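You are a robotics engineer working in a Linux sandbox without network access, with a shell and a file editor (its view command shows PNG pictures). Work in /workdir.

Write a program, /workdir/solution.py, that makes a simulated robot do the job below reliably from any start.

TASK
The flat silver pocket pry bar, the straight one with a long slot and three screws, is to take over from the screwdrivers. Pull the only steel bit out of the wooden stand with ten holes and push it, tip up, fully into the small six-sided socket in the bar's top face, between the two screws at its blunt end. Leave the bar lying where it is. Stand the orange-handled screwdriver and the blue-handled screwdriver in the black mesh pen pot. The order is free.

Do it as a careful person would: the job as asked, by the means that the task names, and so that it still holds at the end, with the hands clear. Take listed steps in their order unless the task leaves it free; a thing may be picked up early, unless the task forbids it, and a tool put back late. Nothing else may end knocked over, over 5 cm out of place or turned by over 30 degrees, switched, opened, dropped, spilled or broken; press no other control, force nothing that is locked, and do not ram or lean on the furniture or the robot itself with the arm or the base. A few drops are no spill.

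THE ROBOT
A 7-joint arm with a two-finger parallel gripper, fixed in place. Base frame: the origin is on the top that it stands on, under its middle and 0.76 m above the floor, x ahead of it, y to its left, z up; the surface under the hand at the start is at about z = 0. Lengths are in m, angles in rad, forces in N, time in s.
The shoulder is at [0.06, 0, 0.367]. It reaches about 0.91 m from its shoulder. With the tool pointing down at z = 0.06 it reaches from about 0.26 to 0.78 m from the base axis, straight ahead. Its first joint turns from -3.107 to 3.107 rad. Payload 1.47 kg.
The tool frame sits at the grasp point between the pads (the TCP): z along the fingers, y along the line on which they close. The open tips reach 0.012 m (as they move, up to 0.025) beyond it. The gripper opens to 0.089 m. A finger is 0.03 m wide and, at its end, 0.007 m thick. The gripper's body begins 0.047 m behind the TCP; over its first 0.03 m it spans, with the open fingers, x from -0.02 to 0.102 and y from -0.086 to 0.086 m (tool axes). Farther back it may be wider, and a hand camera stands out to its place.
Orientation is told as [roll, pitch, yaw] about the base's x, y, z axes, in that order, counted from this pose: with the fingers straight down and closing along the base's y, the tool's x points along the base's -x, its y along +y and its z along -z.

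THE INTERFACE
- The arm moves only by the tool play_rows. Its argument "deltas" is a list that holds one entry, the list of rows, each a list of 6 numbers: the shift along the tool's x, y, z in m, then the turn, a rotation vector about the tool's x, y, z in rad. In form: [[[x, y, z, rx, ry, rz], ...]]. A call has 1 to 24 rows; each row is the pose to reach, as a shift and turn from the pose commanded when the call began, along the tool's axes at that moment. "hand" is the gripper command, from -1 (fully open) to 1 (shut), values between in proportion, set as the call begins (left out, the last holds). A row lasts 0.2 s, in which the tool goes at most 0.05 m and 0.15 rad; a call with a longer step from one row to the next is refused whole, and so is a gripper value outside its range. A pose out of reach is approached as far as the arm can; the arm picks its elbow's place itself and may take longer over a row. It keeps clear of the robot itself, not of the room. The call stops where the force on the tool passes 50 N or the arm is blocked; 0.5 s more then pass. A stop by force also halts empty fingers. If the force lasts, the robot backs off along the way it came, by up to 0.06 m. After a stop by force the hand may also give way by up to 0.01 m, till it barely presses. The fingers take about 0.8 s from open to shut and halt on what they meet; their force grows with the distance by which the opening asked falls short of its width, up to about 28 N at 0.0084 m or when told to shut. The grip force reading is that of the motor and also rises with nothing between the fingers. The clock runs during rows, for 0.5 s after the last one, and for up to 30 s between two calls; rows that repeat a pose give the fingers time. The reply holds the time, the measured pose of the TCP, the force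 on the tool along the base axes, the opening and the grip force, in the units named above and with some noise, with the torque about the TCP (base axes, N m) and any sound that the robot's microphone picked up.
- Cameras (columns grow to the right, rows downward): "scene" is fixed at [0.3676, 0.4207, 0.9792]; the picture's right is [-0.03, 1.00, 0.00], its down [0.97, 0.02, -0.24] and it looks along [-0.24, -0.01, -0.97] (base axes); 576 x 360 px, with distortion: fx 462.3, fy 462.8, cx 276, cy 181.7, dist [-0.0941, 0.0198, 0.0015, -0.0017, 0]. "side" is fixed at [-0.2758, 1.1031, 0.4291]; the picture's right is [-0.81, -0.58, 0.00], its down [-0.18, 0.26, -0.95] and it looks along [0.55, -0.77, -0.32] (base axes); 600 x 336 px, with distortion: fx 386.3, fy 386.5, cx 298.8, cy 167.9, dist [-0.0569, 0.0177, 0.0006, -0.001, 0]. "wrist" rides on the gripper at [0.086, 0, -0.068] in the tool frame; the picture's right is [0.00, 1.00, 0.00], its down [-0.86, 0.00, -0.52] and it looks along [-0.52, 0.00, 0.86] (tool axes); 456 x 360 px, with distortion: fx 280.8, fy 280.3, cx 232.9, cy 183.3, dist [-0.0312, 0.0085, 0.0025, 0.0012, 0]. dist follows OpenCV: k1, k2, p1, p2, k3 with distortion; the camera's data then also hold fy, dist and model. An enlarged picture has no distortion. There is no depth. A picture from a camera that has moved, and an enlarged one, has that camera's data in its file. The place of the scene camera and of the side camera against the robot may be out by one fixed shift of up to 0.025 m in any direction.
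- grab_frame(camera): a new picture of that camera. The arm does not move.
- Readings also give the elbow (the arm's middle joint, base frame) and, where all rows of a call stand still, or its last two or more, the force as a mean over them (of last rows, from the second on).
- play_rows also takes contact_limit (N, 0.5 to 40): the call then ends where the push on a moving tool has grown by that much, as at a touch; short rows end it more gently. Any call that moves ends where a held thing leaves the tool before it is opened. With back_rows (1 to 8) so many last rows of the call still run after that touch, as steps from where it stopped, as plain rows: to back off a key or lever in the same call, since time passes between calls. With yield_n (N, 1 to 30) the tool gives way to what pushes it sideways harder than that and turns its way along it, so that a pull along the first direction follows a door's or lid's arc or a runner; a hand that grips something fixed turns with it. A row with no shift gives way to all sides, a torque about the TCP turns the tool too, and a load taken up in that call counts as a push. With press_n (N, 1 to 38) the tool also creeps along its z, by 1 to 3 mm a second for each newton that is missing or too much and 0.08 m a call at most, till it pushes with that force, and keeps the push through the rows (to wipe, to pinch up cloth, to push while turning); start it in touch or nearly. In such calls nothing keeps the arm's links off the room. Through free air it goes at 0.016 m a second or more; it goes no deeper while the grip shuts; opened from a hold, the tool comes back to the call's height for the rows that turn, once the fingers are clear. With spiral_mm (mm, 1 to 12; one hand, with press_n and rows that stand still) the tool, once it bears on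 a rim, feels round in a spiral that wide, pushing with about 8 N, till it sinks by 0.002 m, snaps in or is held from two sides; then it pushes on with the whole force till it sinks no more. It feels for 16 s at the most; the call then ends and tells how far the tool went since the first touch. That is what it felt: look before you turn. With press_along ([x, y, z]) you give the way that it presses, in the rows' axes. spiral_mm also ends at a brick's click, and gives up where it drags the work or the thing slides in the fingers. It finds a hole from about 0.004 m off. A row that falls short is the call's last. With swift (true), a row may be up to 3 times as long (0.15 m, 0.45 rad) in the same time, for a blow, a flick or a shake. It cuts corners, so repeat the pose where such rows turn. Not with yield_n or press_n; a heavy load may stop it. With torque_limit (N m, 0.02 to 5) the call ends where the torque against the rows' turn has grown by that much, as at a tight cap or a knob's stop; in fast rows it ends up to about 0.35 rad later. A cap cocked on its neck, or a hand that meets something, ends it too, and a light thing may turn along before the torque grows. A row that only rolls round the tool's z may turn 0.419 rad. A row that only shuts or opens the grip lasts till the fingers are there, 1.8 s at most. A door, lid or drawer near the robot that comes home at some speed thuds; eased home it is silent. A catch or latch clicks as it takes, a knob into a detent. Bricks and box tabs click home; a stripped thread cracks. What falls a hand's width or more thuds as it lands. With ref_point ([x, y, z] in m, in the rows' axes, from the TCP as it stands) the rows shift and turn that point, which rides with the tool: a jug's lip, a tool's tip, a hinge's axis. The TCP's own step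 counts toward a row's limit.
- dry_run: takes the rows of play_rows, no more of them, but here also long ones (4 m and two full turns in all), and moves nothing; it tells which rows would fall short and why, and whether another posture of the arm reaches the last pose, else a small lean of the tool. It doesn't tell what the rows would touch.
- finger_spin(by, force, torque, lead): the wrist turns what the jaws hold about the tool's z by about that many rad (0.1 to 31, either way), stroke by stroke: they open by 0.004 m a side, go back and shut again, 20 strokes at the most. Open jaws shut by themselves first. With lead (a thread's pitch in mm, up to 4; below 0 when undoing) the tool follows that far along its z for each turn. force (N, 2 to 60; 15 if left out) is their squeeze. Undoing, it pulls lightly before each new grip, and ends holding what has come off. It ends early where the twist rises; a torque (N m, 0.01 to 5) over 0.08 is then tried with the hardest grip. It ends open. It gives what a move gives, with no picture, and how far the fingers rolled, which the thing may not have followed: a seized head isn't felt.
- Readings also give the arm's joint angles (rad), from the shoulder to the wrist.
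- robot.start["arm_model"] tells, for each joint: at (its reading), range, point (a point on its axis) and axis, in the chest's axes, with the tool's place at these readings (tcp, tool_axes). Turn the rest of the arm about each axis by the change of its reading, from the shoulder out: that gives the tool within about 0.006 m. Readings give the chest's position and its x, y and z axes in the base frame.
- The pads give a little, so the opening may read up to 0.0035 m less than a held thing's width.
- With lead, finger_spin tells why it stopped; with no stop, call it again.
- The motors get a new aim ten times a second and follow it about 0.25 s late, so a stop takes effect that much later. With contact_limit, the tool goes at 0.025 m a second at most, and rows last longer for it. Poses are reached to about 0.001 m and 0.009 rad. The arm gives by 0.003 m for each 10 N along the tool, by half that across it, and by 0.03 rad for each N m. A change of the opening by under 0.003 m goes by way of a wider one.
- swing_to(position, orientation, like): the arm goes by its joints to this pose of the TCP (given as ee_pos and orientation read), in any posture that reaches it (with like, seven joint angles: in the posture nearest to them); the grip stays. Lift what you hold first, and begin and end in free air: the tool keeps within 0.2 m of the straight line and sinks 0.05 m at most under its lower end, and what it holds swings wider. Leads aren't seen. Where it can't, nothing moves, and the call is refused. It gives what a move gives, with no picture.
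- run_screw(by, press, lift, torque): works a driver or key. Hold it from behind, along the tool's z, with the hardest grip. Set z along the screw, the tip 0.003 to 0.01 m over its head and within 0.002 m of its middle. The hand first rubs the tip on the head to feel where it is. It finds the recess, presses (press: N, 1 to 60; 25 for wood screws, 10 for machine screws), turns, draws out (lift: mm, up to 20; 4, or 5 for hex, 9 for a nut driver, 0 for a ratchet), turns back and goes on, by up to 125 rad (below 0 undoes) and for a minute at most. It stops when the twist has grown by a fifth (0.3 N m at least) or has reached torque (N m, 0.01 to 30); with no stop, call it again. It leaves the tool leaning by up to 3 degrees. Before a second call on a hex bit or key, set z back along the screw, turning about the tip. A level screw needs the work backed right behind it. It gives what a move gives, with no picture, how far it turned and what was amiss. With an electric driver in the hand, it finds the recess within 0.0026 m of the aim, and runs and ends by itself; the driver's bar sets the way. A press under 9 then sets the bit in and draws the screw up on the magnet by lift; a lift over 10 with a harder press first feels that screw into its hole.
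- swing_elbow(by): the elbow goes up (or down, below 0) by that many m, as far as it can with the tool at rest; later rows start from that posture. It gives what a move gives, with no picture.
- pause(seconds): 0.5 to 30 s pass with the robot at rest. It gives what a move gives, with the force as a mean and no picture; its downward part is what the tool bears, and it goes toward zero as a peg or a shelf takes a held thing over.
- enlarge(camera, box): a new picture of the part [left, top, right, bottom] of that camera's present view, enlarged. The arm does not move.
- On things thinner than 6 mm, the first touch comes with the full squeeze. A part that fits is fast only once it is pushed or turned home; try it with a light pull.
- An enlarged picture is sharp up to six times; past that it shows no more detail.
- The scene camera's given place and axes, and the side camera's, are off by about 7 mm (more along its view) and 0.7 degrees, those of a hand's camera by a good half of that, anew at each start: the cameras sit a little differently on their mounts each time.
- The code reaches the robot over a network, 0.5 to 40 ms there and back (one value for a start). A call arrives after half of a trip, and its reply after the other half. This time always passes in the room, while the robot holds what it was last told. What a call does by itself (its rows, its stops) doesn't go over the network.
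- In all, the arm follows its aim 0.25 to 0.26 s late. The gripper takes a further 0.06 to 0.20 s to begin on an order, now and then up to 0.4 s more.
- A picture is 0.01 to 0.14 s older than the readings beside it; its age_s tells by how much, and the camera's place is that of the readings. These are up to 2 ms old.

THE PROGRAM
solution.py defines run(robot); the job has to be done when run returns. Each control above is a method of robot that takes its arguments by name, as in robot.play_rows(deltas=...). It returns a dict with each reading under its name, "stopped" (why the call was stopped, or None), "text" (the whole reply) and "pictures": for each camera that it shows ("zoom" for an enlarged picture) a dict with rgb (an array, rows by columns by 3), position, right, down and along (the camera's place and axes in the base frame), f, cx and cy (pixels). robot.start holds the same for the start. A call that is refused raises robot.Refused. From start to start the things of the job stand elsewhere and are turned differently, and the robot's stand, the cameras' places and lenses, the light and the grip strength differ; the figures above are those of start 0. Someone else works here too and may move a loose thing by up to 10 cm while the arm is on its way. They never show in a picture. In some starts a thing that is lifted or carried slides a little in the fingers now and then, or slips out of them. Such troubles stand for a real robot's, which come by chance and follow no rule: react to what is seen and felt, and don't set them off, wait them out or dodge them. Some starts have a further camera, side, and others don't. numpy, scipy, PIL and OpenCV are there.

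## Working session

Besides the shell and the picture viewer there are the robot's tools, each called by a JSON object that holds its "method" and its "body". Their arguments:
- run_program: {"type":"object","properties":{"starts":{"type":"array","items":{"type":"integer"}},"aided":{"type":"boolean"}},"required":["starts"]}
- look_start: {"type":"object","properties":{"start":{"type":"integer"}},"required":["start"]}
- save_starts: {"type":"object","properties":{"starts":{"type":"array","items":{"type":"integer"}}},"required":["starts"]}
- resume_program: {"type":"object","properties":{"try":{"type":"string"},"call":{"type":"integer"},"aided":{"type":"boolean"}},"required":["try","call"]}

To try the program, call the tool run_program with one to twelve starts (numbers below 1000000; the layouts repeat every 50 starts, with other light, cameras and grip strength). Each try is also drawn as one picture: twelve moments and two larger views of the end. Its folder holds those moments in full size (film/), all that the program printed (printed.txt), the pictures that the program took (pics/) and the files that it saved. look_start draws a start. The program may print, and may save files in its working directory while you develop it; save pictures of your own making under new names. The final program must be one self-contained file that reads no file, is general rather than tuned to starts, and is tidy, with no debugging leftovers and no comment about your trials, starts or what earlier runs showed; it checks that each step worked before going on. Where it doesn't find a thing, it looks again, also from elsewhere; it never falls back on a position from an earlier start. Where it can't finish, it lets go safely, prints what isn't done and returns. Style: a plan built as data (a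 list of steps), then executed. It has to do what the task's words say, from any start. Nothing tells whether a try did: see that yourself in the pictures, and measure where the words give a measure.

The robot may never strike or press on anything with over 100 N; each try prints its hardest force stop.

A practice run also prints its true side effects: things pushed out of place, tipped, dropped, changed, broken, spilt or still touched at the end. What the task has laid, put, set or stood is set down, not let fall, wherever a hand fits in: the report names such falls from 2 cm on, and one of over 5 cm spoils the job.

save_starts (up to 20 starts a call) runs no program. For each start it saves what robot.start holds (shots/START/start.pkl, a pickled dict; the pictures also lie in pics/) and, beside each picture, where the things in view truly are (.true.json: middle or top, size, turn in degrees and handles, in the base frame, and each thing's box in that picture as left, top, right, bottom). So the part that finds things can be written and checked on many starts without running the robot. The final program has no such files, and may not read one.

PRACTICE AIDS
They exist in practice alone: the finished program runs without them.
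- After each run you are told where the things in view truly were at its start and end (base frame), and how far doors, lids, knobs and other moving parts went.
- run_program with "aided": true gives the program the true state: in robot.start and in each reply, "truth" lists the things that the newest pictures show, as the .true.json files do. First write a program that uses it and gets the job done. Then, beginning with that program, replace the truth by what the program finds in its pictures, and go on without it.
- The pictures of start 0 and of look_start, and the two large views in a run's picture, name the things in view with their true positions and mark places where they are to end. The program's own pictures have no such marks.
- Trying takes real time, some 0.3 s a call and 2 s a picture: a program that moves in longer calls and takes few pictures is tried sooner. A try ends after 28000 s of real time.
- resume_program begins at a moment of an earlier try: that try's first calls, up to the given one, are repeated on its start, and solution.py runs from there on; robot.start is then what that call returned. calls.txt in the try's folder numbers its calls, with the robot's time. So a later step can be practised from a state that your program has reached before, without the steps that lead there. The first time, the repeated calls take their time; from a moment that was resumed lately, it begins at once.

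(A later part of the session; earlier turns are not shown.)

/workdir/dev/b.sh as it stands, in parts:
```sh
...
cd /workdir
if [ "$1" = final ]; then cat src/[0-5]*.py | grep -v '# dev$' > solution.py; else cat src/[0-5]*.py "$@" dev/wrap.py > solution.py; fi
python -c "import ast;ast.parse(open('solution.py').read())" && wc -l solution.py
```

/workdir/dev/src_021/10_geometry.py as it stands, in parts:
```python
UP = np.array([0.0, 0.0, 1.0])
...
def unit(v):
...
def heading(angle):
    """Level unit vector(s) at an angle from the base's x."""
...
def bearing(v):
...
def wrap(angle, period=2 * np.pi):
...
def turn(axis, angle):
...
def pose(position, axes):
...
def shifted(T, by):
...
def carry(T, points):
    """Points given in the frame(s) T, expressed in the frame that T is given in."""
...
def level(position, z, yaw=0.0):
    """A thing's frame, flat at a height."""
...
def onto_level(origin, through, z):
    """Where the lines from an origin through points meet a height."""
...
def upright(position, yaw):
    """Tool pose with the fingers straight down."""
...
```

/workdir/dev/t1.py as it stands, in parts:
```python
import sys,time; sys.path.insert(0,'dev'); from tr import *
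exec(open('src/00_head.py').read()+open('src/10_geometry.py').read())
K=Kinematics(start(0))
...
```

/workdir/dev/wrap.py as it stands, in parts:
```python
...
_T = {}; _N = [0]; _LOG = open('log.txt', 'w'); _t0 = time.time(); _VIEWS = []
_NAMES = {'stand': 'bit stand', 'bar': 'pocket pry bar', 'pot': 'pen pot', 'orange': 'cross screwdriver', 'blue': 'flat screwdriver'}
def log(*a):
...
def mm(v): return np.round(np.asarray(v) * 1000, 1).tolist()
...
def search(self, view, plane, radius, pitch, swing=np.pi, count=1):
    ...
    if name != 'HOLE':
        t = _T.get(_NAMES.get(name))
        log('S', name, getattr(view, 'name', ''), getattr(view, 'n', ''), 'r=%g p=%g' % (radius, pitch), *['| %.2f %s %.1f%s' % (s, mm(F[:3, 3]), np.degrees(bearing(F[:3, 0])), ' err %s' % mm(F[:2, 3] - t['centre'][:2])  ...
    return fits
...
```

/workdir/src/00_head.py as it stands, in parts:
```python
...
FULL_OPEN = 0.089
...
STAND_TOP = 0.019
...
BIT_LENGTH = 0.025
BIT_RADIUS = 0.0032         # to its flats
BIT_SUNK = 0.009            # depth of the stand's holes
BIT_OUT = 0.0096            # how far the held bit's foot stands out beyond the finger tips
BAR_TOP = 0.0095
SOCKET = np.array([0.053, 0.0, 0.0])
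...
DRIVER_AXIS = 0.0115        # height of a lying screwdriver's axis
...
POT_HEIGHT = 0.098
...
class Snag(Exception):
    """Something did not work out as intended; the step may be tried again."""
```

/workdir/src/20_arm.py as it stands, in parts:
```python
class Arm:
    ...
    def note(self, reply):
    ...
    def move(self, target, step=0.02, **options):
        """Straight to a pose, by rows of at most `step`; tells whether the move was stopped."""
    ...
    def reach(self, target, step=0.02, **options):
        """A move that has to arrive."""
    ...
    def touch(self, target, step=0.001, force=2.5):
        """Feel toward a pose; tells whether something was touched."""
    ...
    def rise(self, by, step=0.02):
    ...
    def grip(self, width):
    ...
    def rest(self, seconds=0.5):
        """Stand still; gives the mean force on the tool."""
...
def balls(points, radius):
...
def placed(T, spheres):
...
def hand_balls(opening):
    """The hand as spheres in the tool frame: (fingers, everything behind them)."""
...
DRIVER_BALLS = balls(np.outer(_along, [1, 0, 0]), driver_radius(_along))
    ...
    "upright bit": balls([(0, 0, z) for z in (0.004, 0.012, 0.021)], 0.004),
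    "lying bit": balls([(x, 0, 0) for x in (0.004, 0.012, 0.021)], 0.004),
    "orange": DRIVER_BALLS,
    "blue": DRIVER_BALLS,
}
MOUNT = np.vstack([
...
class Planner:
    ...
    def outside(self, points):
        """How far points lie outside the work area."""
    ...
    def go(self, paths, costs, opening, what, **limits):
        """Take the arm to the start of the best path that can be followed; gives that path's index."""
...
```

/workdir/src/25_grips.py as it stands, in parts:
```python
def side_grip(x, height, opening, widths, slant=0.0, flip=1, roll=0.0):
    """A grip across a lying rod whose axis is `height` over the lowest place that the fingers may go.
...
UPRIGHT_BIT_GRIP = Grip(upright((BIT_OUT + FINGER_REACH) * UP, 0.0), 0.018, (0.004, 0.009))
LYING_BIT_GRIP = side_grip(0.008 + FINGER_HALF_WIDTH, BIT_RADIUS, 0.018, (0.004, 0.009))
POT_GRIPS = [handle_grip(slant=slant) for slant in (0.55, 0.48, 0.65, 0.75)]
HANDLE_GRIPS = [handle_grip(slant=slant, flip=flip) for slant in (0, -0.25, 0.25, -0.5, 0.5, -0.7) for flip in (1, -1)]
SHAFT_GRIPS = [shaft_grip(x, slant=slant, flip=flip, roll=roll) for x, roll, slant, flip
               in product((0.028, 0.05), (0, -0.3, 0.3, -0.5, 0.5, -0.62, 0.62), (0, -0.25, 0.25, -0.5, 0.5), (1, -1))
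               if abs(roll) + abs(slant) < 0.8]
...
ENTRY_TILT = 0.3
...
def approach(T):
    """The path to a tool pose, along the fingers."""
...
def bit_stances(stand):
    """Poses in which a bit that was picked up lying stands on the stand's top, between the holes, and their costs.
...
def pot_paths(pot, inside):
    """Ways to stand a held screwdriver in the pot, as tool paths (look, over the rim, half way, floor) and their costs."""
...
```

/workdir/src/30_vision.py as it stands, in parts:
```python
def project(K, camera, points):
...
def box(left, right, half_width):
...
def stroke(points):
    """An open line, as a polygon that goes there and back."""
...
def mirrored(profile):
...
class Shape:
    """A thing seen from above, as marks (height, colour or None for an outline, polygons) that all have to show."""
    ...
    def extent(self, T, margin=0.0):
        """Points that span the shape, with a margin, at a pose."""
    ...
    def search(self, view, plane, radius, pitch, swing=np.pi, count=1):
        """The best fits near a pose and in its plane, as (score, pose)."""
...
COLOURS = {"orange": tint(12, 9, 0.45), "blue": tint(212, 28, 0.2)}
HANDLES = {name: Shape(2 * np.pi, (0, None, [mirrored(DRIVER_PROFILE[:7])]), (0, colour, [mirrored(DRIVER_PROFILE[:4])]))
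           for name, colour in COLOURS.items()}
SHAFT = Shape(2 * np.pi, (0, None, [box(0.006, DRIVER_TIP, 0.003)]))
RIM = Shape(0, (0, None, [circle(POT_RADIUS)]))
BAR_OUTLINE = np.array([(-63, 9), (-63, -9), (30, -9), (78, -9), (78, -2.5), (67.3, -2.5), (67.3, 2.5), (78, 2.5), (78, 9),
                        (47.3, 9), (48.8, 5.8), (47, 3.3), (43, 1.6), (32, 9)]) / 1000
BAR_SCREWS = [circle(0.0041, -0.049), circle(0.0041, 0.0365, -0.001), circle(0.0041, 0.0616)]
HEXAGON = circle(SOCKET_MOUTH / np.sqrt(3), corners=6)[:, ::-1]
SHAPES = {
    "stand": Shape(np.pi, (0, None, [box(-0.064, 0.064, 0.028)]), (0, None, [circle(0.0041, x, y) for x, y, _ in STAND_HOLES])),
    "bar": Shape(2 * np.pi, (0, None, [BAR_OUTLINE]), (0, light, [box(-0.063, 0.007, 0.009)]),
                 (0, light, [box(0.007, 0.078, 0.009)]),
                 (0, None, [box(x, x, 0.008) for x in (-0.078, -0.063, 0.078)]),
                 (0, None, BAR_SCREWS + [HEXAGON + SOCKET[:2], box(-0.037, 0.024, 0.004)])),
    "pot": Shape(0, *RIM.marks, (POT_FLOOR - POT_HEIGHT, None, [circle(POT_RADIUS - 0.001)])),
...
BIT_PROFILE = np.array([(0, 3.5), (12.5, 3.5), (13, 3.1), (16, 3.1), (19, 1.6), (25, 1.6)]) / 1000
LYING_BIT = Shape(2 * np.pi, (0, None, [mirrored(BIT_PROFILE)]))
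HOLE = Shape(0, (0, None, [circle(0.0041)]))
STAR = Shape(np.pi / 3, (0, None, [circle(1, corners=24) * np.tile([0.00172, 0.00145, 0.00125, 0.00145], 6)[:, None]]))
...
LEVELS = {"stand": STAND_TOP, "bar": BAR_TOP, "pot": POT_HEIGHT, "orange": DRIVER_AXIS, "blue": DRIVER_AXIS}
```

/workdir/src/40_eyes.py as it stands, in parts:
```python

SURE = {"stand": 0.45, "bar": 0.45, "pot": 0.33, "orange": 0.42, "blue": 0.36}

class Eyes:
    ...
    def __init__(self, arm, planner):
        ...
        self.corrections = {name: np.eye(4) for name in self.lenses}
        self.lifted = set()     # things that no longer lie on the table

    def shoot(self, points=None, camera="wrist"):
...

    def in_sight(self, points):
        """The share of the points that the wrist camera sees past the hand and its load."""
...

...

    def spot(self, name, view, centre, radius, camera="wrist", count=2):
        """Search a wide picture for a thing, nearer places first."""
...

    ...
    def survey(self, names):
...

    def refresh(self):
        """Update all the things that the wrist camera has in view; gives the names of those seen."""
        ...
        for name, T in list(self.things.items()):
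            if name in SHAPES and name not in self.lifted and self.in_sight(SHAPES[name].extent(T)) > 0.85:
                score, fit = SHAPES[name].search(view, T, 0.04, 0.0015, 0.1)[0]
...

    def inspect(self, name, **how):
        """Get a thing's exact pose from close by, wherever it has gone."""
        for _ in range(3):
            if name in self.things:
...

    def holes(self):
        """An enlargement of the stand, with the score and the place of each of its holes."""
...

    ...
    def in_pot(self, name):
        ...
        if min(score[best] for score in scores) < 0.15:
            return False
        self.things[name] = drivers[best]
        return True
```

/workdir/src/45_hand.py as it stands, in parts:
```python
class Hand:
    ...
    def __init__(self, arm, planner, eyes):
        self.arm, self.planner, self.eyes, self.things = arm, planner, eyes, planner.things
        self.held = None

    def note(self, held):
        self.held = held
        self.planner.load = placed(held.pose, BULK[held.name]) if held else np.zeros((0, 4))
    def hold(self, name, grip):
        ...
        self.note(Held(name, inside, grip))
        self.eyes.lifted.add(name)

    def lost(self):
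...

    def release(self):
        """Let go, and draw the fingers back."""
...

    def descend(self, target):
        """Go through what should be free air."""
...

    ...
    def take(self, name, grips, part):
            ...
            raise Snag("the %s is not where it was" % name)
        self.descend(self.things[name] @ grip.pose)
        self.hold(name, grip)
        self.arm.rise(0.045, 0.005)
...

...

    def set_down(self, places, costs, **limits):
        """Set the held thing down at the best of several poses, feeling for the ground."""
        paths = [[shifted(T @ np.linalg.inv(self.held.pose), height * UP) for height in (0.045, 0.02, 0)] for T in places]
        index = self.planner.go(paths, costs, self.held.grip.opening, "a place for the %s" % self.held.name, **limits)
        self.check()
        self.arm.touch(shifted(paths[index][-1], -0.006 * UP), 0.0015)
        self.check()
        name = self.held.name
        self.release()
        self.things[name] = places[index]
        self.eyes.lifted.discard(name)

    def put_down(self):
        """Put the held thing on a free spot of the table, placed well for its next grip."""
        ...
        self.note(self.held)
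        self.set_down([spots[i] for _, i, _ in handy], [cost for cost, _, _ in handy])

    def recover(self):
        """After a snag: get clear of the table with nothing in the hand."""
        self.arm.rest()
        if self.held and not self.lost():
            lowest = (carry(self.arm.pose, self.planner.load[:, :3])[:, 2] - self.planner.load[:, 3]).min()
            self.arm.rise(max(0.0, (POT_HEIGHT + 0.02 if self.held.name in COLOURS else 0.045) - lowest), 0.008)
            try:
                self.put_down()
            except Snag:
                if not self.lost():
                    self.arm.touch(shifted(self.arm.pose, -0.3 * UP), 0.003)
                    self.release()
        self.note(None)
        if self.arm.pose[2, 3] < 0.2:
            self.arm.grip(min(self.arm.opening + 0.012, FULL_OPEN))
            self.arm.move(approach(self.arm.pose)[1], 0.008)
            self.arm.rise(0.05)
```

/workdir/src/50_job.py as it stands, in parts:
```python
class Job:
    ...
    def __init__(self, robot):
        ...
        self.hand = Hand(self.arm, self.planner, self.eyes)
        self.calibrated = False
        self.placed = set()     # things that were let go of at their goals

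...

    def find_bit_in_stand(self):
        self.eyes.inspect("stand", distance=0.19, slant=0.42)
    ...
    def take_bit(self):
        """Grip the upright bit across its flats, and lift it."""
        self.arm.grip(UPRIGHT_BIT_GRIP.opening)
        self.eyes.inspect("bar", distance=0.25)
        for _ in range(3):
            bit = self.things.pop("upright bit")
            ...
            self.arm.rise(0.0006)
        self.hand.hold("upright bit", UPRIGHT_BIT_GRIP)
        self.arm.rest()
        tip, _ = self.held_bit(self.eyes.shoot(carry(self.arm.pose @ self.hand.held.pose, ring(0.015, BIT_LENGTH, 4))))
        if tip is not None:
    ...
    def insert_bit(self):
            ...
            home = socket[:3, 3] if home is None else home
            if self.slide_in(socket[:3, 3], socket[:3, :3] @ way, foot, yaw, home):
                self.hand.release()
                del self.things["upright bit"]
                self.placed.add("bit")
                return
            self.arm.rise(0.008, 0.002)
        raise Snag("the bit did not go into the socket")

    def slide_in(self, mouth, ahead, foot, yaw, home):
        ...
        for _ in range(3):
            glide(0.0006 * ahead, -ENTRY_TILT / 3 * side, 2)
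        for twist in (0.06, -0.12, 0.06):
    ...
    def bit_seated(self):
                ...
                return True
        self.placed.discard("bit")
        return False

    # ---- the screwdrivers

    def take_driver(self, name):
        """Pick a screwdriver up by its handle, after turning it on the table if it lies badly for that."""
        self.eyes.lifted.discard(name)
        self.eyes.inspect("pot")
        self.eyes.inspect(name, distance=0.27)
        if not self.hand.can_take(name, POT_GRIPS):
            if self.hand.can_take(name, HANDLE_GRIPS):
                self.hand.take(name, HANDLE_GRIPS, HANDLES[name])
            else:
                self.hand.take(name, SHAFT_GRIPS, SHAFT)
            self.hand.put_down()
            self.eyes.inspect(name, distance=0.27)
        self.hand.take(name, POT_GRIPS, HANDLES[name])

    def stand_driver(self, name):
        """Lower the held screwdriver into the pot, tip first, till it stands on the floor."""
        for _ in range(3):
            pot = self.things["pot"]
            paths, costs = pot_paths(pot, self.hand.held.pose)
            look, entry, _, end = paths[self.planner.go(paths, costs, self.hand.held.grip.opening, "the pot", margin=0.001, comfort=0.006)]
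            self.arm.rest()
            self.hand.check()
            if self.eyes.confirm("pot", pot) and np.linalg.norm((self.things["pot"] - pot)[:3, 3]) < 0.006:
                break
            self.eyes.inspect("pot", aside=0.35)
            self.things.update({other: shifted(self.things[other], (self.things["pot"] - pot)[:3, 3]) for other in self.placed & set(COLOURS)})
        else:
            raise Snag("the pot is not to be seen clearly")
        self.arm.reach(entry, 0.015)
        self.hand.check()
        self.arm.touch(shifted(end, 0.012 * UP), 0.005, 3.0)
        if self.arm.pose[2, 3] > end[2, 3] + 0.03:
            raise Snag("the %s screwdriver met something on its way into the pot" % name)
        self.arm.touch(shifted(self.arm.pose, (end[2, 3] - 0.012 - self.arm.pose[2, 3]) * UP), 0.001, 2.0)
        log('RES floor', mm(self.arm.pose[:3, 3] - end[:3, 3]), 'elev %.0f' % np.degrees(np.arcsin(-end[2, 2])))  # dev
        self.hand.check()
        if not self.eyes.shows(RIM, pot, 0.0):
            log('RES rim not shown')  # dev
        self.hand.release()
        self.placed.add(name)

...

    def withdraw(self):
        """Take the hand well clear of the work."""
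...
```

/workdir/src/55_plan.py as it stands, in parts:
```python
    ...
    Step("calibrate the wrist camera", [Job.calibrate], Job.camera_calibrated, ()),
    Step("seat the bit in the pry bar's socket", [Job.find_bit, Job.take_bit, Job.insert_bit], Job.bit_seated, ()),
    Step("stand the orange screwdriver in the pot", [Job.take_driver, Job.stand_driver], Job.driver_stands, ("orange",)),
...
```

View /workdir/dev/v.png

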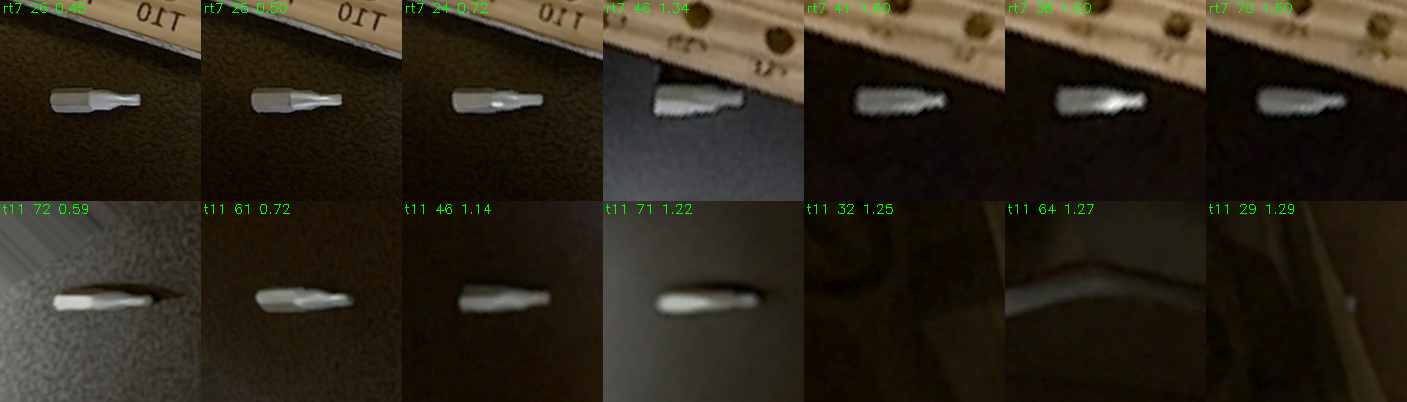

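```bash
cd /workdir; python - <<'E'
def sub(f,a,b):
    s=open(f).read(); assert s.count(a)>=1,(f,a); open(f,'w').write(s.replace(a,b,1))
def between(f,a,b,new):
    s=open(f).read(); i=s.index(a); j=s.index(b,i) if b else len(s); open(f,'w').write(s[:i]+new+s[j:])
f='src/20_arm.py'
sub(f,'''    "lying bit": balls([(x, 0, 0) for x in (0.004, 0.012, 0.021)], 0.004),
    "orange": DRIVER_BALLS,
    "blue": DRIVER_BALLS,
''','''    "lying bit": balls([(x, 0, 0) for x in (0.008, 0.014, 0.021)], 0.004),
    **{name: DRIVER_BALLS for name in ("orange", "blue", "orange in pot", "blue in pot")},
''')
f='src/30_vision.py'
sub(f,'''LYING_BIT = Shape(2 * np.pi, (0, None, [mirrored(BIT_PROFILE)]))
''','''LYING_BIT = Shape(2 * np.pi, (0, None, [stroke(BIT_PROFILE[:4])]), (0, None, [stroke(BIT_PROFILE[:4] * [1, -1])]),
                  (0, None, [stroke(mirrored(BIT_PROFILE[3:]))]), (0, None, [box(0, 0, 0.003), box(BIT_LENGTH, BIT_LENGTH, 0.0015)]))
BAR_DETAILS = Shape(2 * np.pi, *[(0, None, [polygon]) for polygon in [*BAR_SCREWS, BAR_SLOT, stroke(BAR_OUTLINE[3:9]), stroke(BAR_OUTLINE[9:])]])
''')
sub(f,'BAR_SCREWS + [HEXAGON + SOCKET[:2], box(-0.037, 0.024, 0.004)]','BAR_SCREWS + [HEXAGON + SOCKET[:2], BAR_SLOT]')
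sub(f,'HEXAGON = ','BAR_SLOT = box(-0.037, 0.024, 0.004)\nHEXAGON = ')
f='src/40_eyes.py'
sub(f,'"bar": 0.45,','"bar": 0.43,')
sub(f,'''        self.lifted = set()     # things that no longer lie on the table
''','')
sub(f,' and name not in self.lifted','')
between(f,'    def in_sight','    def spot','''    def in_sight(self, points, tool):
        """The share of the points that the wrist camera sees past the hand and its load, from a tool pose."""
        lens, camera = self.lenses["wrist"], self.mount @ self.corrections["wrist"]
        points = carry(np.linalg.inv(tool), points)
        inside = np.all(np.abs(project(lens.K, camera, points) / lens.size - 0.5) < 0.5, 1)
        hand = np.vstack([*hand_balls(self.arm.opening), self.planner.load])
        towards = hand[:, :3] - camera[:3, 3]
        along = unit(points - camera[:3, 3]) @ towards.T
        hidden = (along > 0.04) & ((towards ** 2).sum(1) - along ** 2 < (hand[:, 3] + 0.003) ** 2)
        return np.mean(inside & ~hidden.any(1))

    def look_at(self, point, distance=0.3, slant=0.0, yaw=None, aside=0.0, extent=None):
        """Point the wrist camera at a place; if possible at this slant from the vertical and tool yaw, with all of `extent` in sight."""
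        paths, costs = [], []
        for angle, lean, far in product(np.arange(18) * np.pi / 9, (-0.12, 0.2, 0.54, 0.8), (1.0, 1.25)):
            T = upright(np.zeros(3), angle) @ pose(np.zeros(3), turn([0, 1, 0], 0.54 - lean))
            T = shifted(T, point - carry(T @ self.mount, unit(np.array([aside, -0.12, 1.0])) * distance * far))
            paths.append([T])
            costs.append(abs(lean - 0.12 - slant) + (far - 1) + (0 if yaw is None else abs(wrap(angle - yaw)))
                         + (0 if extent is None else 5 * (1 - self.in_sight(extent, T))))
        self.planner.go(paths, costs, self.arm.opening, "look at a thing", margin=0.02, comfort=0.04)
        self.arm.rest()

    def confirm(self, name, guess, camera="wrist"):
        """Check a guess in an enlargement; notes the thing's pose if it is there."""
        view = self.shoot(SHAPES[name].extent(guess, 0.022), camera)
        score, fit = SHAPES[name].search(view, guess, 0.018, 0.001, 0.08)[0]
        if name == "bar" and score > 0.3:       # its outline alone does not tell its ends apart
            fits = [BAR_DETAILS.search(view, fit @ level([0, 0], 0, yaw), 0.018, 0.0006, 0.03)[0] for yaw in (0, np.pi)]
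            detail, fit = max(fits, key=lambda fit: fit[0])
            score = np.sqrt(score * detail)
        if score > SURE[name]:
            self.things[name] = fit
        return score > SURE[name]

''')
between(f,'    def refresh','    def holes','''    def refresh(self, wanted):
        """Update all the things that the wrist camera has in view; tells whether the wanted one is among them."""
        view, seen = self.shoot(), set()
        for name, T in list(self.things.items()):
            if name == wanted or name in SHAPES and self.in_sight(SHAPES[name].extent(T), self.arm.pose) > 0.9:
                score, fit = SHAPES[name].search(view, T, 0.04, 0.0015, 0.1)[0]
                if score > SURE[name] and name != wanted:
                    self.things[name] = fit
                elif score > 0.7 * SURE[name] and self.confirm(name, fit) or self.spot(name, view, T[:3, 3], 0.14):
                    seen.add(name)
        return wanted in seen

    def inspect(self, name, **how):
        """Get a thing's exact pose from close by, wherever it has gone."""
        for _ in range(3):
            if name in self.things:
                before = self.things[name]
                self.look_at(before[:3, 3], extent=SHAPES[name].extent(before, 0.008), **how)
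                if not self.refresh(name):
                    how = dict(how, slant=0.4, yaw=bearing(-self.arm.pose[:3, 0]) + 2)
                elif self.in_sight(SHAPES[name].extent(self.things[name]), self.arm.pose) > 0.85:
                    return self.things[name]
                else:
                    continue
            self.survey([name])
        raise Snag("the %s is not to be seen clearly" % name)

''')
sub(f,'self.things[name] = drivers[best]','self.things[name + " in pot"] = drivers[best]')
open(f,'a').write('''
    def ground(self, origin, through):
        """Where a line of sight meets the axis of a bit that lies on the stand, the bar or the table."""
        for name, half in (("stand", (0.064, 0.028)), ("bar", (0.078, 0.009))):
            point = onto_level(origin, through, LEVELS[name] + BIT_RADIUS)
            if name in self.things and np.all(np.abs(carry(np.linalg.inv(self.things[name]), point)[:2]) < half):
                return point
        return onto_level(origin, through, BIT_RADIUS)

    def lying_bit(self, view, guess):
        """The score and pose of a bit that lies about where a guess has it, either way round."""
        middle = self.ground(view.camera[:3, 3], carry(guess, BIT_MIDDLE))
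        seeds = [level(middle, middle[2], bearing(guess[:3, 0]) + yaw) @ pose(-BIT_MIDDLE, np.eye(3)) for yaw in (0, np.pi)]
        score, fit = max((LYING_BIT.search(view, seed, 0.007, 0.0003, 0.2)[0] for seed in seeds), key=lambda fit: fit[0])
        slot = np.abs(carry(np.linalg.inv(self.things["bar"]), carry(fit, BIT_MIDDLE)) - [-0.0065, 0, 0])
        return 0.0 if slot[0] < 0.03 and slot[1] < 0.004 else score, fit       # the bar carries bits of its own

    def comb(self, near):
        """Search the table for the loose bit, beginning near a place; notes its pose if it is found."""
        grid = near * [1, 1, 0] + np.array([(x, y, 0) for x, y in product(np.arange(-3, 4) * 0.14, repeat=2)])
        tiles = sorted(grid[self.planner.outside(grid) < 0.1], key=lambda tile: np.linalg.norm(tile - near))
        for i, tile in enumerate([tiles[0], *tiles]):
            try:
                self.look_at(tile, 0.25, yaw=bearing(-self.arm.pose[:3, 0]) + np.pi if i == 1 else None)
            except Snag:
                continue
            view = self.shoot()
            for score, guess in LYING_BIT.search(view, level(tile, BIT_RADIUS), 0.17, 0.0007, count=6):
                if score > 0.25:
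                    score, fit = self.lying_bit(self.shoot(LYING_BIT.extent(guess, 0.015)), guess)
                    if score > 0.4:
                        self.things["lying bit"] = fit
                        return True
        return False
''')
sub('src/00_head.py','BIT_SUNK','BIT_MIDDLE = np.array([BIT_LENGTH / 2, 0.0, 0.0])      # of a lying bit, whose x runs from its foot to its tip\nBIT_SUNK')
f='src/45_hand.py'
sub(f,'''        self.held = None

''','''        self.held = None
        self.left_at = None     # where the last thing left the fingers

''')
sub(f,'        self.eyes.lifted.add(name)\n','')
between(f,'    def release','    def descend','''    def release(self, name, place):
        """Let go of the held thing, which then goes by a name at a pose, and draw the fingers back."""
        self.arm.grip(self.held.grip.opening)
        self.things[name], self.left_at = place, place[:3, 3]
        self.note(None)
        self.arm.move(approach(self.arm.pose)[0], 0.008)

''')
between(f,'    def set_down','    def put_down','''    def set_down(self, places, costs, **limits):
        """Bring the held thing to the best of several poses, feeling for the ground; gives that pose."""
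        paths = [[shifted(T @ np.linalg.inv(self.held.pose), height * UP) for height in (0.045, 0.02, 0)] for T in places]
        index = self.planner.go(paths, costs, self.held.grip.opening, "a place for the %s" % self.held.name, **limits)
        self.check()
        self.descend(paths[index][1])
        self.arm.touch(shifted(paths[index][2], -0.006 * UP), 0.001)
        log('RES set down', self.held.name, mm(self.arm.pose[:3, 3] - paths[index][2][:3, 3]), self.arm.reply['wrist_force'], self.arm.reply['wrist_torque'])  # dev
        self.check()
        return places[index]

''')
sub(f,'self.set_down([spots[i] for _, i, _ in handy], [cost for cost, _, _ in handy])','self.release(self.held.name, self.set_down([spots[i] for _, i, _ in handy], [cost for cost, _, _ in handy]))')
between(f,'    def recover',None,'''    def recover(self):
        """After a snag: get clear of the table, with nothing in the hand."""
        self.arm.rest()
        if self.held and not self.lost():
            load = placed(self.arm.pose, self.planner.load)
            height = POT_HEIGHT + 0.02 if self.held.name in COLOURS and self.arm.pose[2, 3] > 0.09 else 0.04
            self.arm.rise(max(0.0, height - (load[:, 2] - load[:, 3]).min()), 0.008)
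            with suppress(Snag):
                return self.put_down()
            if not self.lost():
                self.arm.touch(shifted(self.arm.pose, -0.3 * UP), 0.003)
        if self.held:
            place = self.arm.pose @ self.held.pose
            self.left_at = place[:3, 3]
            if self.held.name in LEVELS:
                self.things[self.held.name] = level(self.left_at, DRIVER_AXIS, bearing(place[:3, 0]))
            self.note(None)
        if self.arm.pose[2, 3] < 0.2:
            self.arm.grip(min(self.arm.opening + 0.012, FULL_OPEN))
            self.arm.move(approach(self.arm.pose)[1], 0.008)
            self.arm.rise(0.05)
''')
f='src/50_job.py'
between(f,'        self.calibrated = False','    def find_bit_in_stand','''        self.found, self.calibrated = False, False
        self.placed = set()     # things that have been brought to their goals

    # ---- getting ready

    def find_things(self):
        try:
            self.eyes.survey([name for name in SHAPES if name not in self.things and name not in self.placed])
            self.found = True
        finally:
            self.mark_area()

    def mark_area(self):
        """The table between the things of the job is taken to be free of clutter."""
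        if self.things and self.hand.left_at is None:
            ends = np.vstack([SHAPES[name].extent(T, 0.015) for name, T in self.things.items() if name in SHAPES])
            self.planner.area = ConvexHull(ends[:, :2]).equations

    def things_found(self):
        return self.found

    def calibrate(self):
        self.eyes.calibrate()
        self.mark_area()
        self.calibrated = True

    def camera_calibrated(self):
        return self.calibrated

    # ---- the bit

    def find_bit(self):
        """The bit is in the stand, where it was set down, or else somewhere near where it left the fingers."""
        self.arm.grip(UPRIGHT_BIT_GRIP.opening)
        self.eyes.inspect("bar", distance=0.25)
        if "upright bit" in self.things or "lying bit" in self.things:
            return
        near = self.eyes.middle() if self.hand.left_at is None else self.hand.left_at
        if not (self.find_bit_in_stand() or self.eyes.comb(near)):
            raise Snag("the bit is not to be seen")

    def sight_lying_bit(self):
        guess = self.things.pop("lying bit")
        self.eyes.look_at(carry(guess, BIT_MIDDLE), 0.16)
        score, fit = self.eyes.lying_bit(self.eyes.shoot(LYING_BIT.extent(guess, 0.015)), guess)
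        if score < 0.35:
            raise Snag("the bit is not where it was")
        self.things["lying bit"] = fit

    def stand_bit_up(self):
        """If the bit lies, pick it up from above and turn the hand level to stand it on the stand's top."""
        if "lying bit" not in self.things:
            return
        self.eyes.inspect("stand", distance=0.22)
        self.sight_lying_bit()
        if not self.hand.can_take("lying bit", [LYING_BIT_GRIP]):
            self.hand.take("lying bit", BIT_GRIPS, LYING_BIT)
            self.hand.put_down()
            self.sight_lying_bit()
        self.hand.take("lying bit", [LYING_BIT_GRIP], LYING_BIT)
        stance = self.hand.set_down(*bit_stances(self.things["stand"]), margin=0.001, comfort=0.008)
        self.hand.release("upright bit", level(stance[:3, 3], STAND_TOP, bearing(stance[:3, 1]) + np.pi / 2))
        self.arm.rise(0.06)

''')
sub(f,'''        self.arm.grip(UPRIGHT_BIT_GRIP.opening)
        self.eyes.inspect("bar", distance=0.25)
        for _ in range(3):''','''        for _ in range(3):''')
sub(f,'''        self.hand.hold("upright bit", UPRIGHT_BIT_GRIP)
''','''        self.hand.hold("upright bit", UPRIGHT_BIT_GRIP)
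        self.placed.discard("bit")
''')
sub(f,'''            if self.slide_in(socket[:3, 3], socket[:3, :3] @ way, foot, yaw, home):
                self.hand.release()
                del self.things["upright bit"]
                self.placed.add("bit")
                return
''','''            self.placed.add("bit")
            if self.slide_in(socket[:3, 3], socket[:3, :3] @ way, foot, yaw, home):
                return self.hand.release("bar", level(home, BAR_TOP, bearing(socket[:3, 0])) @ pose(-SOCKET, np.eye(3)))
''')
sub(f,'glide(0.0006 * ahead, -ENTRY_TILT / 3 * side, 2)','glide((0.0006 if depth() < 0.002 else 0) * ahead, -ENTRY_TILT / 3 * side, 2)')
sub(f,'''        self.placed.discard("bit")
        return False
''','''        return False
''')
between(f,'    def take_driver','    def withdraw','''    def take_driver(self, name):
        """Pick a screwdriver up by its handle, after turning it on the table if it lies badly for that."""
        self.eyes.inspect("pot")
        self.eyes.inspect(name, distance=0.27)
        self.placed.discard(name)
        self.things.pop(name + " in pot", None)
        if not self.hand.can_take(name, POT_GRIPS):
            if self.hand.can_take(name, HANDLE_GRIPS):
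                self.hand.take(name, HANDLE_GRIPS, HANDLES[name])
            else:
                self.hand.take(name, SHAFT_GRIPS, SHAFT)
            self.hand.put_down()
            self.eyes.inspect(name, distance=0.27)
        self.hand.take(name, POT_GRIPS, HANDLES[name])

    def stand_driver(self, name):
        """Lower the held screwdriver into the pot, tip first, till it stands on the floor."""
        for _ in range(3):
            pot = self.things["pot"]
            paths, costs = pot_paths(pot, self.hand.held.pose)
            _, entry, _, end = paths[self.planner.go(paths, costs, self.hand.held.grip.opening, "the pot", margin=0.001, comfort=0.006)]
            self.hand.check()
            if self.eyes.shows(RIM, pot, 0.25):
                break
            moved = (self.eyes.inspect("pot", aside=0.35) - pot)[:3, 3]
            self.things.update({other: shifted(T, moved) for other, T in self.things.items() if other.endswith(" in pot")})
        else:
            raise Snag("the pot is not to be seen clearly")
        self.eyes.shows(HANDLES[name], self.arm.pose @ self.hand.held.pose, 0)  # dev
        self.arm.reach(entry, 0.015)
        self.hand.check()
        self.placed.add(name)
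        self.arm.touch(shifted(end, 0.012 * UP), 0.005, 3.0)
        if self.arm.pose[2, 3] > end[2, 3] + 0.03:
            raise Snag("the %s screwdriver met something on its way into the pot" % name)
        self.arm.touch(shifted(self.arm.pose, (end[2, 3] - 0.012 - self.arm.pose[2, 3]) * UP), 0.001, 2.0)
        log('RES floor', mm(self.arm.pose[:3, 3] - end[:3, 3]), 'elev %.0f' % np.degrees(np.arcsin(-end[2, 2])))  # dev
        self.hand.check()
        self.eyes.shows(RIM, pot, 0.0)  # dev
        self.hand.release(name + " in pot", end @ self.hand.held.pose)

    def driver_stands(self, name):
        if name not in self.placed or not self.eyes.in_pot(name):
            return False
        self.things.pop(name, None)
        return True

''')
f='src/45_hand.py'
sub(f,'''        self.descend(self.things[name] @ grip.pose)
''','''        target = self.things[name] @ grip.pose
        if name == "lying bit":     # so thin that the finger tips have to feel for the ground
            self.descend(shifted(target, -0.003 * target[:3, 2]))
            self.arm.grip(0.012)
            self.arm.touch(shifted(self.arm.pose, -0.008 * UP), 0.0006)
            self.arm.rise(0.0005)
        else:
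            self.descend(target)
''')
f='src/25_grips.py'
sub(f,'POT_GRIPS =','''BIT_GRIPS = [side_grip(x, BIT_RADIUS, 0.014, (0.002, 0.009), slant, flip) for slant, x, flip
             in product((0, -0.3, 0.3, -0.55, 0.55), (0.009, 0.022, -0.006), (1, -1)) if slant == 0 or x == 0.009]
POT_GRIPS =''')
f='src/55_plan.py'
sub(f,'Job.find_bit, ','Job.find_bit, Job.stand_bit_up, ')
between(f,'TRIES =',None,'''TRIES = 4
ROUNDS = 1


def perform(job, step, actions):
    """Run actions of a step and give the last one's result; after a snag the hand is emptied and drawn clear."""
    snags = (Snag, job.arm.robot.Refused)
    try:
        return [action(job, *step.subject) for action in actions][-1]
    except snags as snag:
        print("%s: %s" % (step.title, snag))
        with suppress(*snags):
            job.hand.recover()
        return False


def run(robot):
    job, undone = Job(robot), PLAN
    for _ in range(ROUNDS):
        for step in undone:
            for _ in range(TRIES):
                perform(job, step, step.actions)
                if perform(job, step, [step.check]):
                    break
        undone = [step for step in PLAN if not perform(job, step, [step.check])]
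        if not undone:
            break
    job.withdraw()
    for step in undone:
        print("Not done: %s" % step.title)
''')
f='dev/wrap.py'
sub(f,"t = _T.get(_NAMES.get(name))","t = _T.get(_NAMES.get(name))\n        if name == 'LYING_BIT' and 'size fifteen star bit' in _T: b = _T['size fifteen star bit']; t = dict(centre=b['centre'] - 0.0125 * heading(np.radians(b['yaw'])))")
E
dev/b.sh
```

```text
1380 solution.py
```

{"method": "run_program", "body": {"starts": [7,11,2], "aided": true}}

```text
start 7: the program ran to its end; ended at 346 s after 259 calls; force stops 0; side effects: none; picture: runs/024_start7/film.png
truly, at the start (base frame, m): size fifteen star bit middle [0.011, 0.4, 0.023], turned 0.0 degrees; pry bar side socket top [0.147, 0.603, 0.003], turned -92.0 degrees; cross screwdriver middle [0.048, 0.65, 0.011], turned 0.0 degrees; pen pot middle [0.242, 0.312, 0.049], turned -9.0 degrees; flat screwdriver middle [0.266, 0.687, 0.011], turned 109.0 degrees; tip-end screw middle [0.143, 0.501, 0.007], turned -92.0 degrees; cross bit middle [0.144, 0.526, 0.006], turned -92.0 degrees; pry bar cover plate middle [0.146, 0.562, 0.008], turned -92.0 degrees; pocket pry bar middle [0.145, 0.55, 0.004], turned -92.0 degrees; flat bit middle [0.146, 0.561, 0.006], turned -92.0 degrees; notch screw middle [0.147, 0.586, 0.007], turned -92.0 degrees; socket-end screw middle [0.147, 0.611, 0.007], turned -92.0 degrees; wristwatch middle [0.414, 0.41, 0.005], turned -93.0 degrees; bit stand middle [0.024, 0.4, 0.01], turned -90.0 degrees; bunch of keys middle [0.434, 0.59, 0.003], turned -60.0 degrees; torch middle [0.504, 0.42, 0.022], turned -86.0 degrees
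truly, at the end (base frame, m): size fifteen star bit middle [0.041, 0.582, 0.003], turned -164.0 degrees; pry bar side socket top [0.147, 0.603, 0.003], turned -92.0 degrees; cross screwdriver middle [0.235, 0.305, 0.077], turned 29.0 degrees; pen pot middle [0.242, 0.312, 0.049], turned -9.0 degrees; flat screwdriver middle [0.254, 0.312, 0.079], turned 150.0 degrees; wristwatch middle [0.414, 0.41, 0.005], turned -93.0 degrees; tip-end screw middle [0.143, 0.501, 0.007], turned -92.0 degrees; cross bit middle [0.144, 0.526, 0.006], turned -92.0 degrees; bit stand middle [0.024, 0.4, 0.01], turned -90.0 degrees; threadlocker cap middle [0.535, 0.22, 0.067], turned -80.0 degrees; torch middle [0.504, 0.42, 0.022], turned -86.0 degrees; pocket pry bar middle [0.145, 0.55, 0.004], turned -92.0 degrees; flat bit middle [0.146, 0.561, 0.006], turned -92.0 degrees; pry bar cover plate middle [0.146, 0.562, 0.008], turned -92.0 degrees; magnetic bit handle middle [0.244, 0.065, 0.011], turned 1.0 degrees; threadlocker stick middle [0.535, 0.22, 0.034], turned -80.0 degrees
truly, parts that move: calliper slide slides from 0 (shut) to 100 (open) mm: -0 at the start, -0 to -0 on the way, -0 at the end
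seat the bit in the pry bar's socket: the upright bit slipped out of the fingers
seat the bit in the pry bar's socket: the bit is not where it was
seat the bit in the pry bar's socket: the bit is not where it was
seat the bit in the pry bar's socket: the bit is not where it was
Not done: seat the bit in the pry bar's socket
real 376s, 92 pictures

start 11: the program ran to its end; ended at 480 s after 340 calls; force stops 0; side effects: none; picture: runs/024_start11/film.png
truly, at the start (base frame, m): size fifteen star bit middle [0.008, 0.45, 0.023], turned 0.0 degrees; pry bar side socket top [0.143, 0.653, 0.003], turned -92.0 degrees; cross screwdriver middle [0.144, 0.764, 0.011], turned 170.0 degrees; pen pot middle [0.145, 0.31, 0.049], turned 101.0 degrees; flat screwdriver middle [0.3, 0.651, 0.011], turned -137.0 degrees; bit stand middle [0.021, 0.45, 0.01], turned -90.0 degrees; cross bit middle [0.14, 0.576, 0.006], turned -92.0 degrees; pocket pry bar middle [0.141, 0.6, 0.004], turned -92.0 degrees; pry bar cover plate middle [0.142, 0.612, 0.008], turned -92.0 degrees; flat bit middle [0.142, 0.611, 0.006], turned -92.0 degrees
truly, at the end (base frame, m): size fifteen star bit middle [0.143, 0.653, 0.015], turned -19.0 degrees; pry bar side socket top [0.143, 0.653, 0.003], turned -92.0 degrees; cross screwdriver middle [0.141, 0.301, 0.077], turned 62.0 degrees; pen pot middle [0.145, 0.31, 0.049], turned 101.0 degrees; flat screwdriver middle [0.133, 0.318, 0.081], turned -60.0 degrees; bit stand middle [0.021, 0.449, 0.01], turned -90.0 degrees; magnetic bit handle middle [0.244, 0.115, 0.011], turned 1.0 degrees; tip-end screw middle [0.14, 0.552, 0.007], turned -92.0 degrees; cross bit middle [0.14, 0.577, 0.006], turned -92.0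 degrees; left cross screw middle [0.226, 0.036, 0.018], turned -84.0 degrees; pocket pry bar middle [0.141, 0.601, 0.004], turned -92.0 degrees; flat bit middle [0.142, 0.612, 0.006], turned -92.0 degrees; right cross screw middle [0.229, 0.012, 0.018], turned -84.0 degrees; pry bar cover plate middle [0.142, 0.613, 0.008], turned -92.0 degrees; screw test block middle [0.23, 0.0, 0.01], turned -84.0 degrees; left slotted screw middle [0.231, -0.012, 0.017], turned -84.0 degrees
truly, parts that move: calliper slide slides from 0 (shut) to 100 (open) mm: -0 at the start, -0 to -0 on the way, -0 at the end
stand the orange screwdriver in the pot: the fingers did not get the orange
stand the blue screwdriver in the pot: a swing was stopped: the held thing left the tool; the commanded pose is now the measured one
stand the blue screwdriver in the pot: a swing was stopped: the held thing left the tool; the commanded pose is now the measured one
real 430s, 90 pictures

start 2: the program ran to its end; ended at 327 s after 244 calls; force stops 0; side effects: none; picture: runs/024_start2/film.png
truly, at the start (base frame, m): pry bar side socket top [0.193, 0.653, 0.003], turned -92.0 degrees; cross screwdriver middle [0.138, 0.713, 0.011], turned -90.0 degrees; pen pot middle [0.275, 0.525, 0.049], turned -37.0 degrees; flat screwdriver middle [0.286, 0.749, 0.011], turned 81.0 degrees; bit stand middle [0.07, 0.45, 0.01], turned -90.0 degrees
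truly, at the end (base frame, m): pry bar side socket top [0.193, 0.652, 0.003], turned -92.0 degrees; cross screwdriver middle [0.29, 0.526, 0.077], turned 144.0 degrees; pen pot middle [0.281, 0.528, 0.049], turned -41.0 degrees; flat screwdriver middle [0.272, 0.536, 0.079], turned -64.0 degrees; tip-end screw middle [0.19, 0.551, 0.007], turned -92.0 degrees; cross bit middle [0.19, 0.576, 0.006], turned -92.0 degrees; pry bar cover plate middle [0.192, 0.612, 0.008], turned -92.0 degrees; flat bit middle [0.192, 0.611, 0.006], turned -92.0 degrees; pocket pry bar middle [0.191, 0.6, 0.004], turned -92.0 degrees; wristwatch middle [0.46, 0.46, 0.005], turned -93.0 degrees; bit stand middle [0.07, 0.45, 0.01], turned -90.0 degrees; bunch of keys middle [0.48, 0.64, 0.003], turned -60.0 degrees; torch middle [0.55, 0.47, 0.022], turned -86.0 degrees; coin middle [0.565, 0.615, 0.001], turned -90.0 degrees; wallet middle [0.51, 0.77, 0.009], turned -83.0 degrees; coin middle [0.575, 0.655, 0.001], turned -90.0 degrees
stand the orange screwdriver in the pot: the fingers did not get the orange
real 340s, 77 pictures
```

```bash
cd /workdir; ls; wc -l src/*; cat dev/b.sh; cat dev/wrap.py; ls runs | tail -12
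```

```text
dev
pics
runs
shots
solution.py
src
start0
   54 src/00_head.py
  112 src/10_geometry.py
  213 src/20_arm.py
   86 src/25_grips.py
  184 src/30_vision.py
  238 src/40_eyes.py
  123 src/45_hand.py
  283 src/50_job.py
   39 src/55_plan.py
 1332 total
#!/bin/bash
# dev build: b.sh [extra files]; final build: b.sh final
cd /workdir
if [ "$1" = final ]; then cat src/[0-5]*.py | grep -v '# dev$' > solution.py; else cat src/[0-5]*.py "$@" dev/wrap.py > solution.py; fi
python -c "import ast;ast.parse(open('solution.py').read())" && wc -l solution.py


# ---------------------------------------------------------------- development only
import pickle, time, functools
_T = {}; _N = [0]; _LOG = open('log.txt', 'w'); _t0 = time.time(); _VIEWS = []
_NAMES = {'stand': 'bit stand', 'bar': 'pocket pry bar', 'pot': 'pen pot', 'orange': 'cross screwdriver', 'blue': 'flat screwdriver'}
def log(*a):
    print('%4.0fs #%d' % (time.time() - _t0, _N[0]), *a, file=_LOG, flush=True)
def mm(v): return np.round(np.asarray(v) * 1000, 1).tolist()
def _truth(o):
    for t in o.get('truth') or []: _T[t['name']] = t
class Spy:
    def __init__(s, r): s.r = r; s.start = r.start; s.Refused = r.Refused; _truth(r.start)
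    def __getattr__(s, k):
        def call(**kw):
            try: o = getattr(s.r, k)(**kw)
            except s.Refused as e: log('REFUSED', k, e); raise
            _truth(o)
            if k == 'enlarge': _N[0] += 1; s.last = o['pictures']['zoom']; s.truth = o.get('truth')
            elif k != 'dry_run':
                log('  ', k, {a: b for a, b in kw.items() if a in ('hand', 'contact_limit', 'press_n', 'spiral_mm')}, 't=%.1f' % o['clock'], mm(o['ee_pos']), 'w=%.1f' % (o['opening'] * 1000), 'F', o.get('mean force', o['wrist_force']), (o['stopped'] or '')[:90], *[l for l in o['text'].split('\n') if 'sound' in l or 'hear' in l])
            return o
        return call
_shoot = Eyes.shoot
def shoot(self, points=None, camera='wrist'):
    v = _shoot(self, points, camera); r = self.arm.robot
    p = dict(r.last); cv2.imwrite('v%03d.png' % _N[0], p.pop('rgb')[..., ::-1])
    _VIEWS.append(dict(n=_N[0], pic=p, camera=camera, correction=self.corrections[camera].copy(), tool=self.arm.pose, things=dict(self.things), truth=r.truth, caller=__import__('sys')._getframe(1).f_code.co_name))
    pickle.dump(_VIEWS, open('views.pkl', 'wb')); v.n = _N[0]; v.name = camera
    return v
Eyes.shoot = shoot
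_search = Shape.search
def search(self, view, plane, radius, pitch, swing=np.pi, count=1):
    fits = _search(self, view, plane, radius, pitch, swing, count)
    name = ([k for k, v in SHAPES.items() if v is self] + ['H' + k for k, v in HANDLES.items() if v is self] + [k for k, v in globals().items() if v is self])[0]
    if name != 'HOLE':
        t = _T.get(_NAMES.get(name))
        if name == 'LYING_BIT' and 'size fifteen star bit' in _T: b = _T['size fifteen star bit']; t = dict(centre=b['centre'] - 0.0125 * heading(np.radians(b['yaw'])))
        log('S', name, getattr(view, 'name', ''), getattr(view, 'n', ''), 'r=%g p=%g' % (radius, pitch), *['| %.2f %s %.1f%s' % (s, mm(F[:3, 3]), np.degrees(bearing(F[:3, 0])), ' err %s' % mm(F[:2, 3] - t['centre'][:2]) if t else '') for s, F in fits[:3]])
    return fits
Shape.search = search
_init = Snag.__init__
def snag(self, *a): _init(self, *a); log('SNAG', *a)
Snag.__init__ = snag
_run = run
def run(robot):
    try: _run(Spy(robot))
    finally: print('real %.0fs, %d pictures' % (time.time() - _t0, _N[0]))
021_start1
021_start2
021_start3
021_start8
022_start1
022_start11
022_start7
022_start8
023_start2
024_start11
024_start2
024_start7
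```

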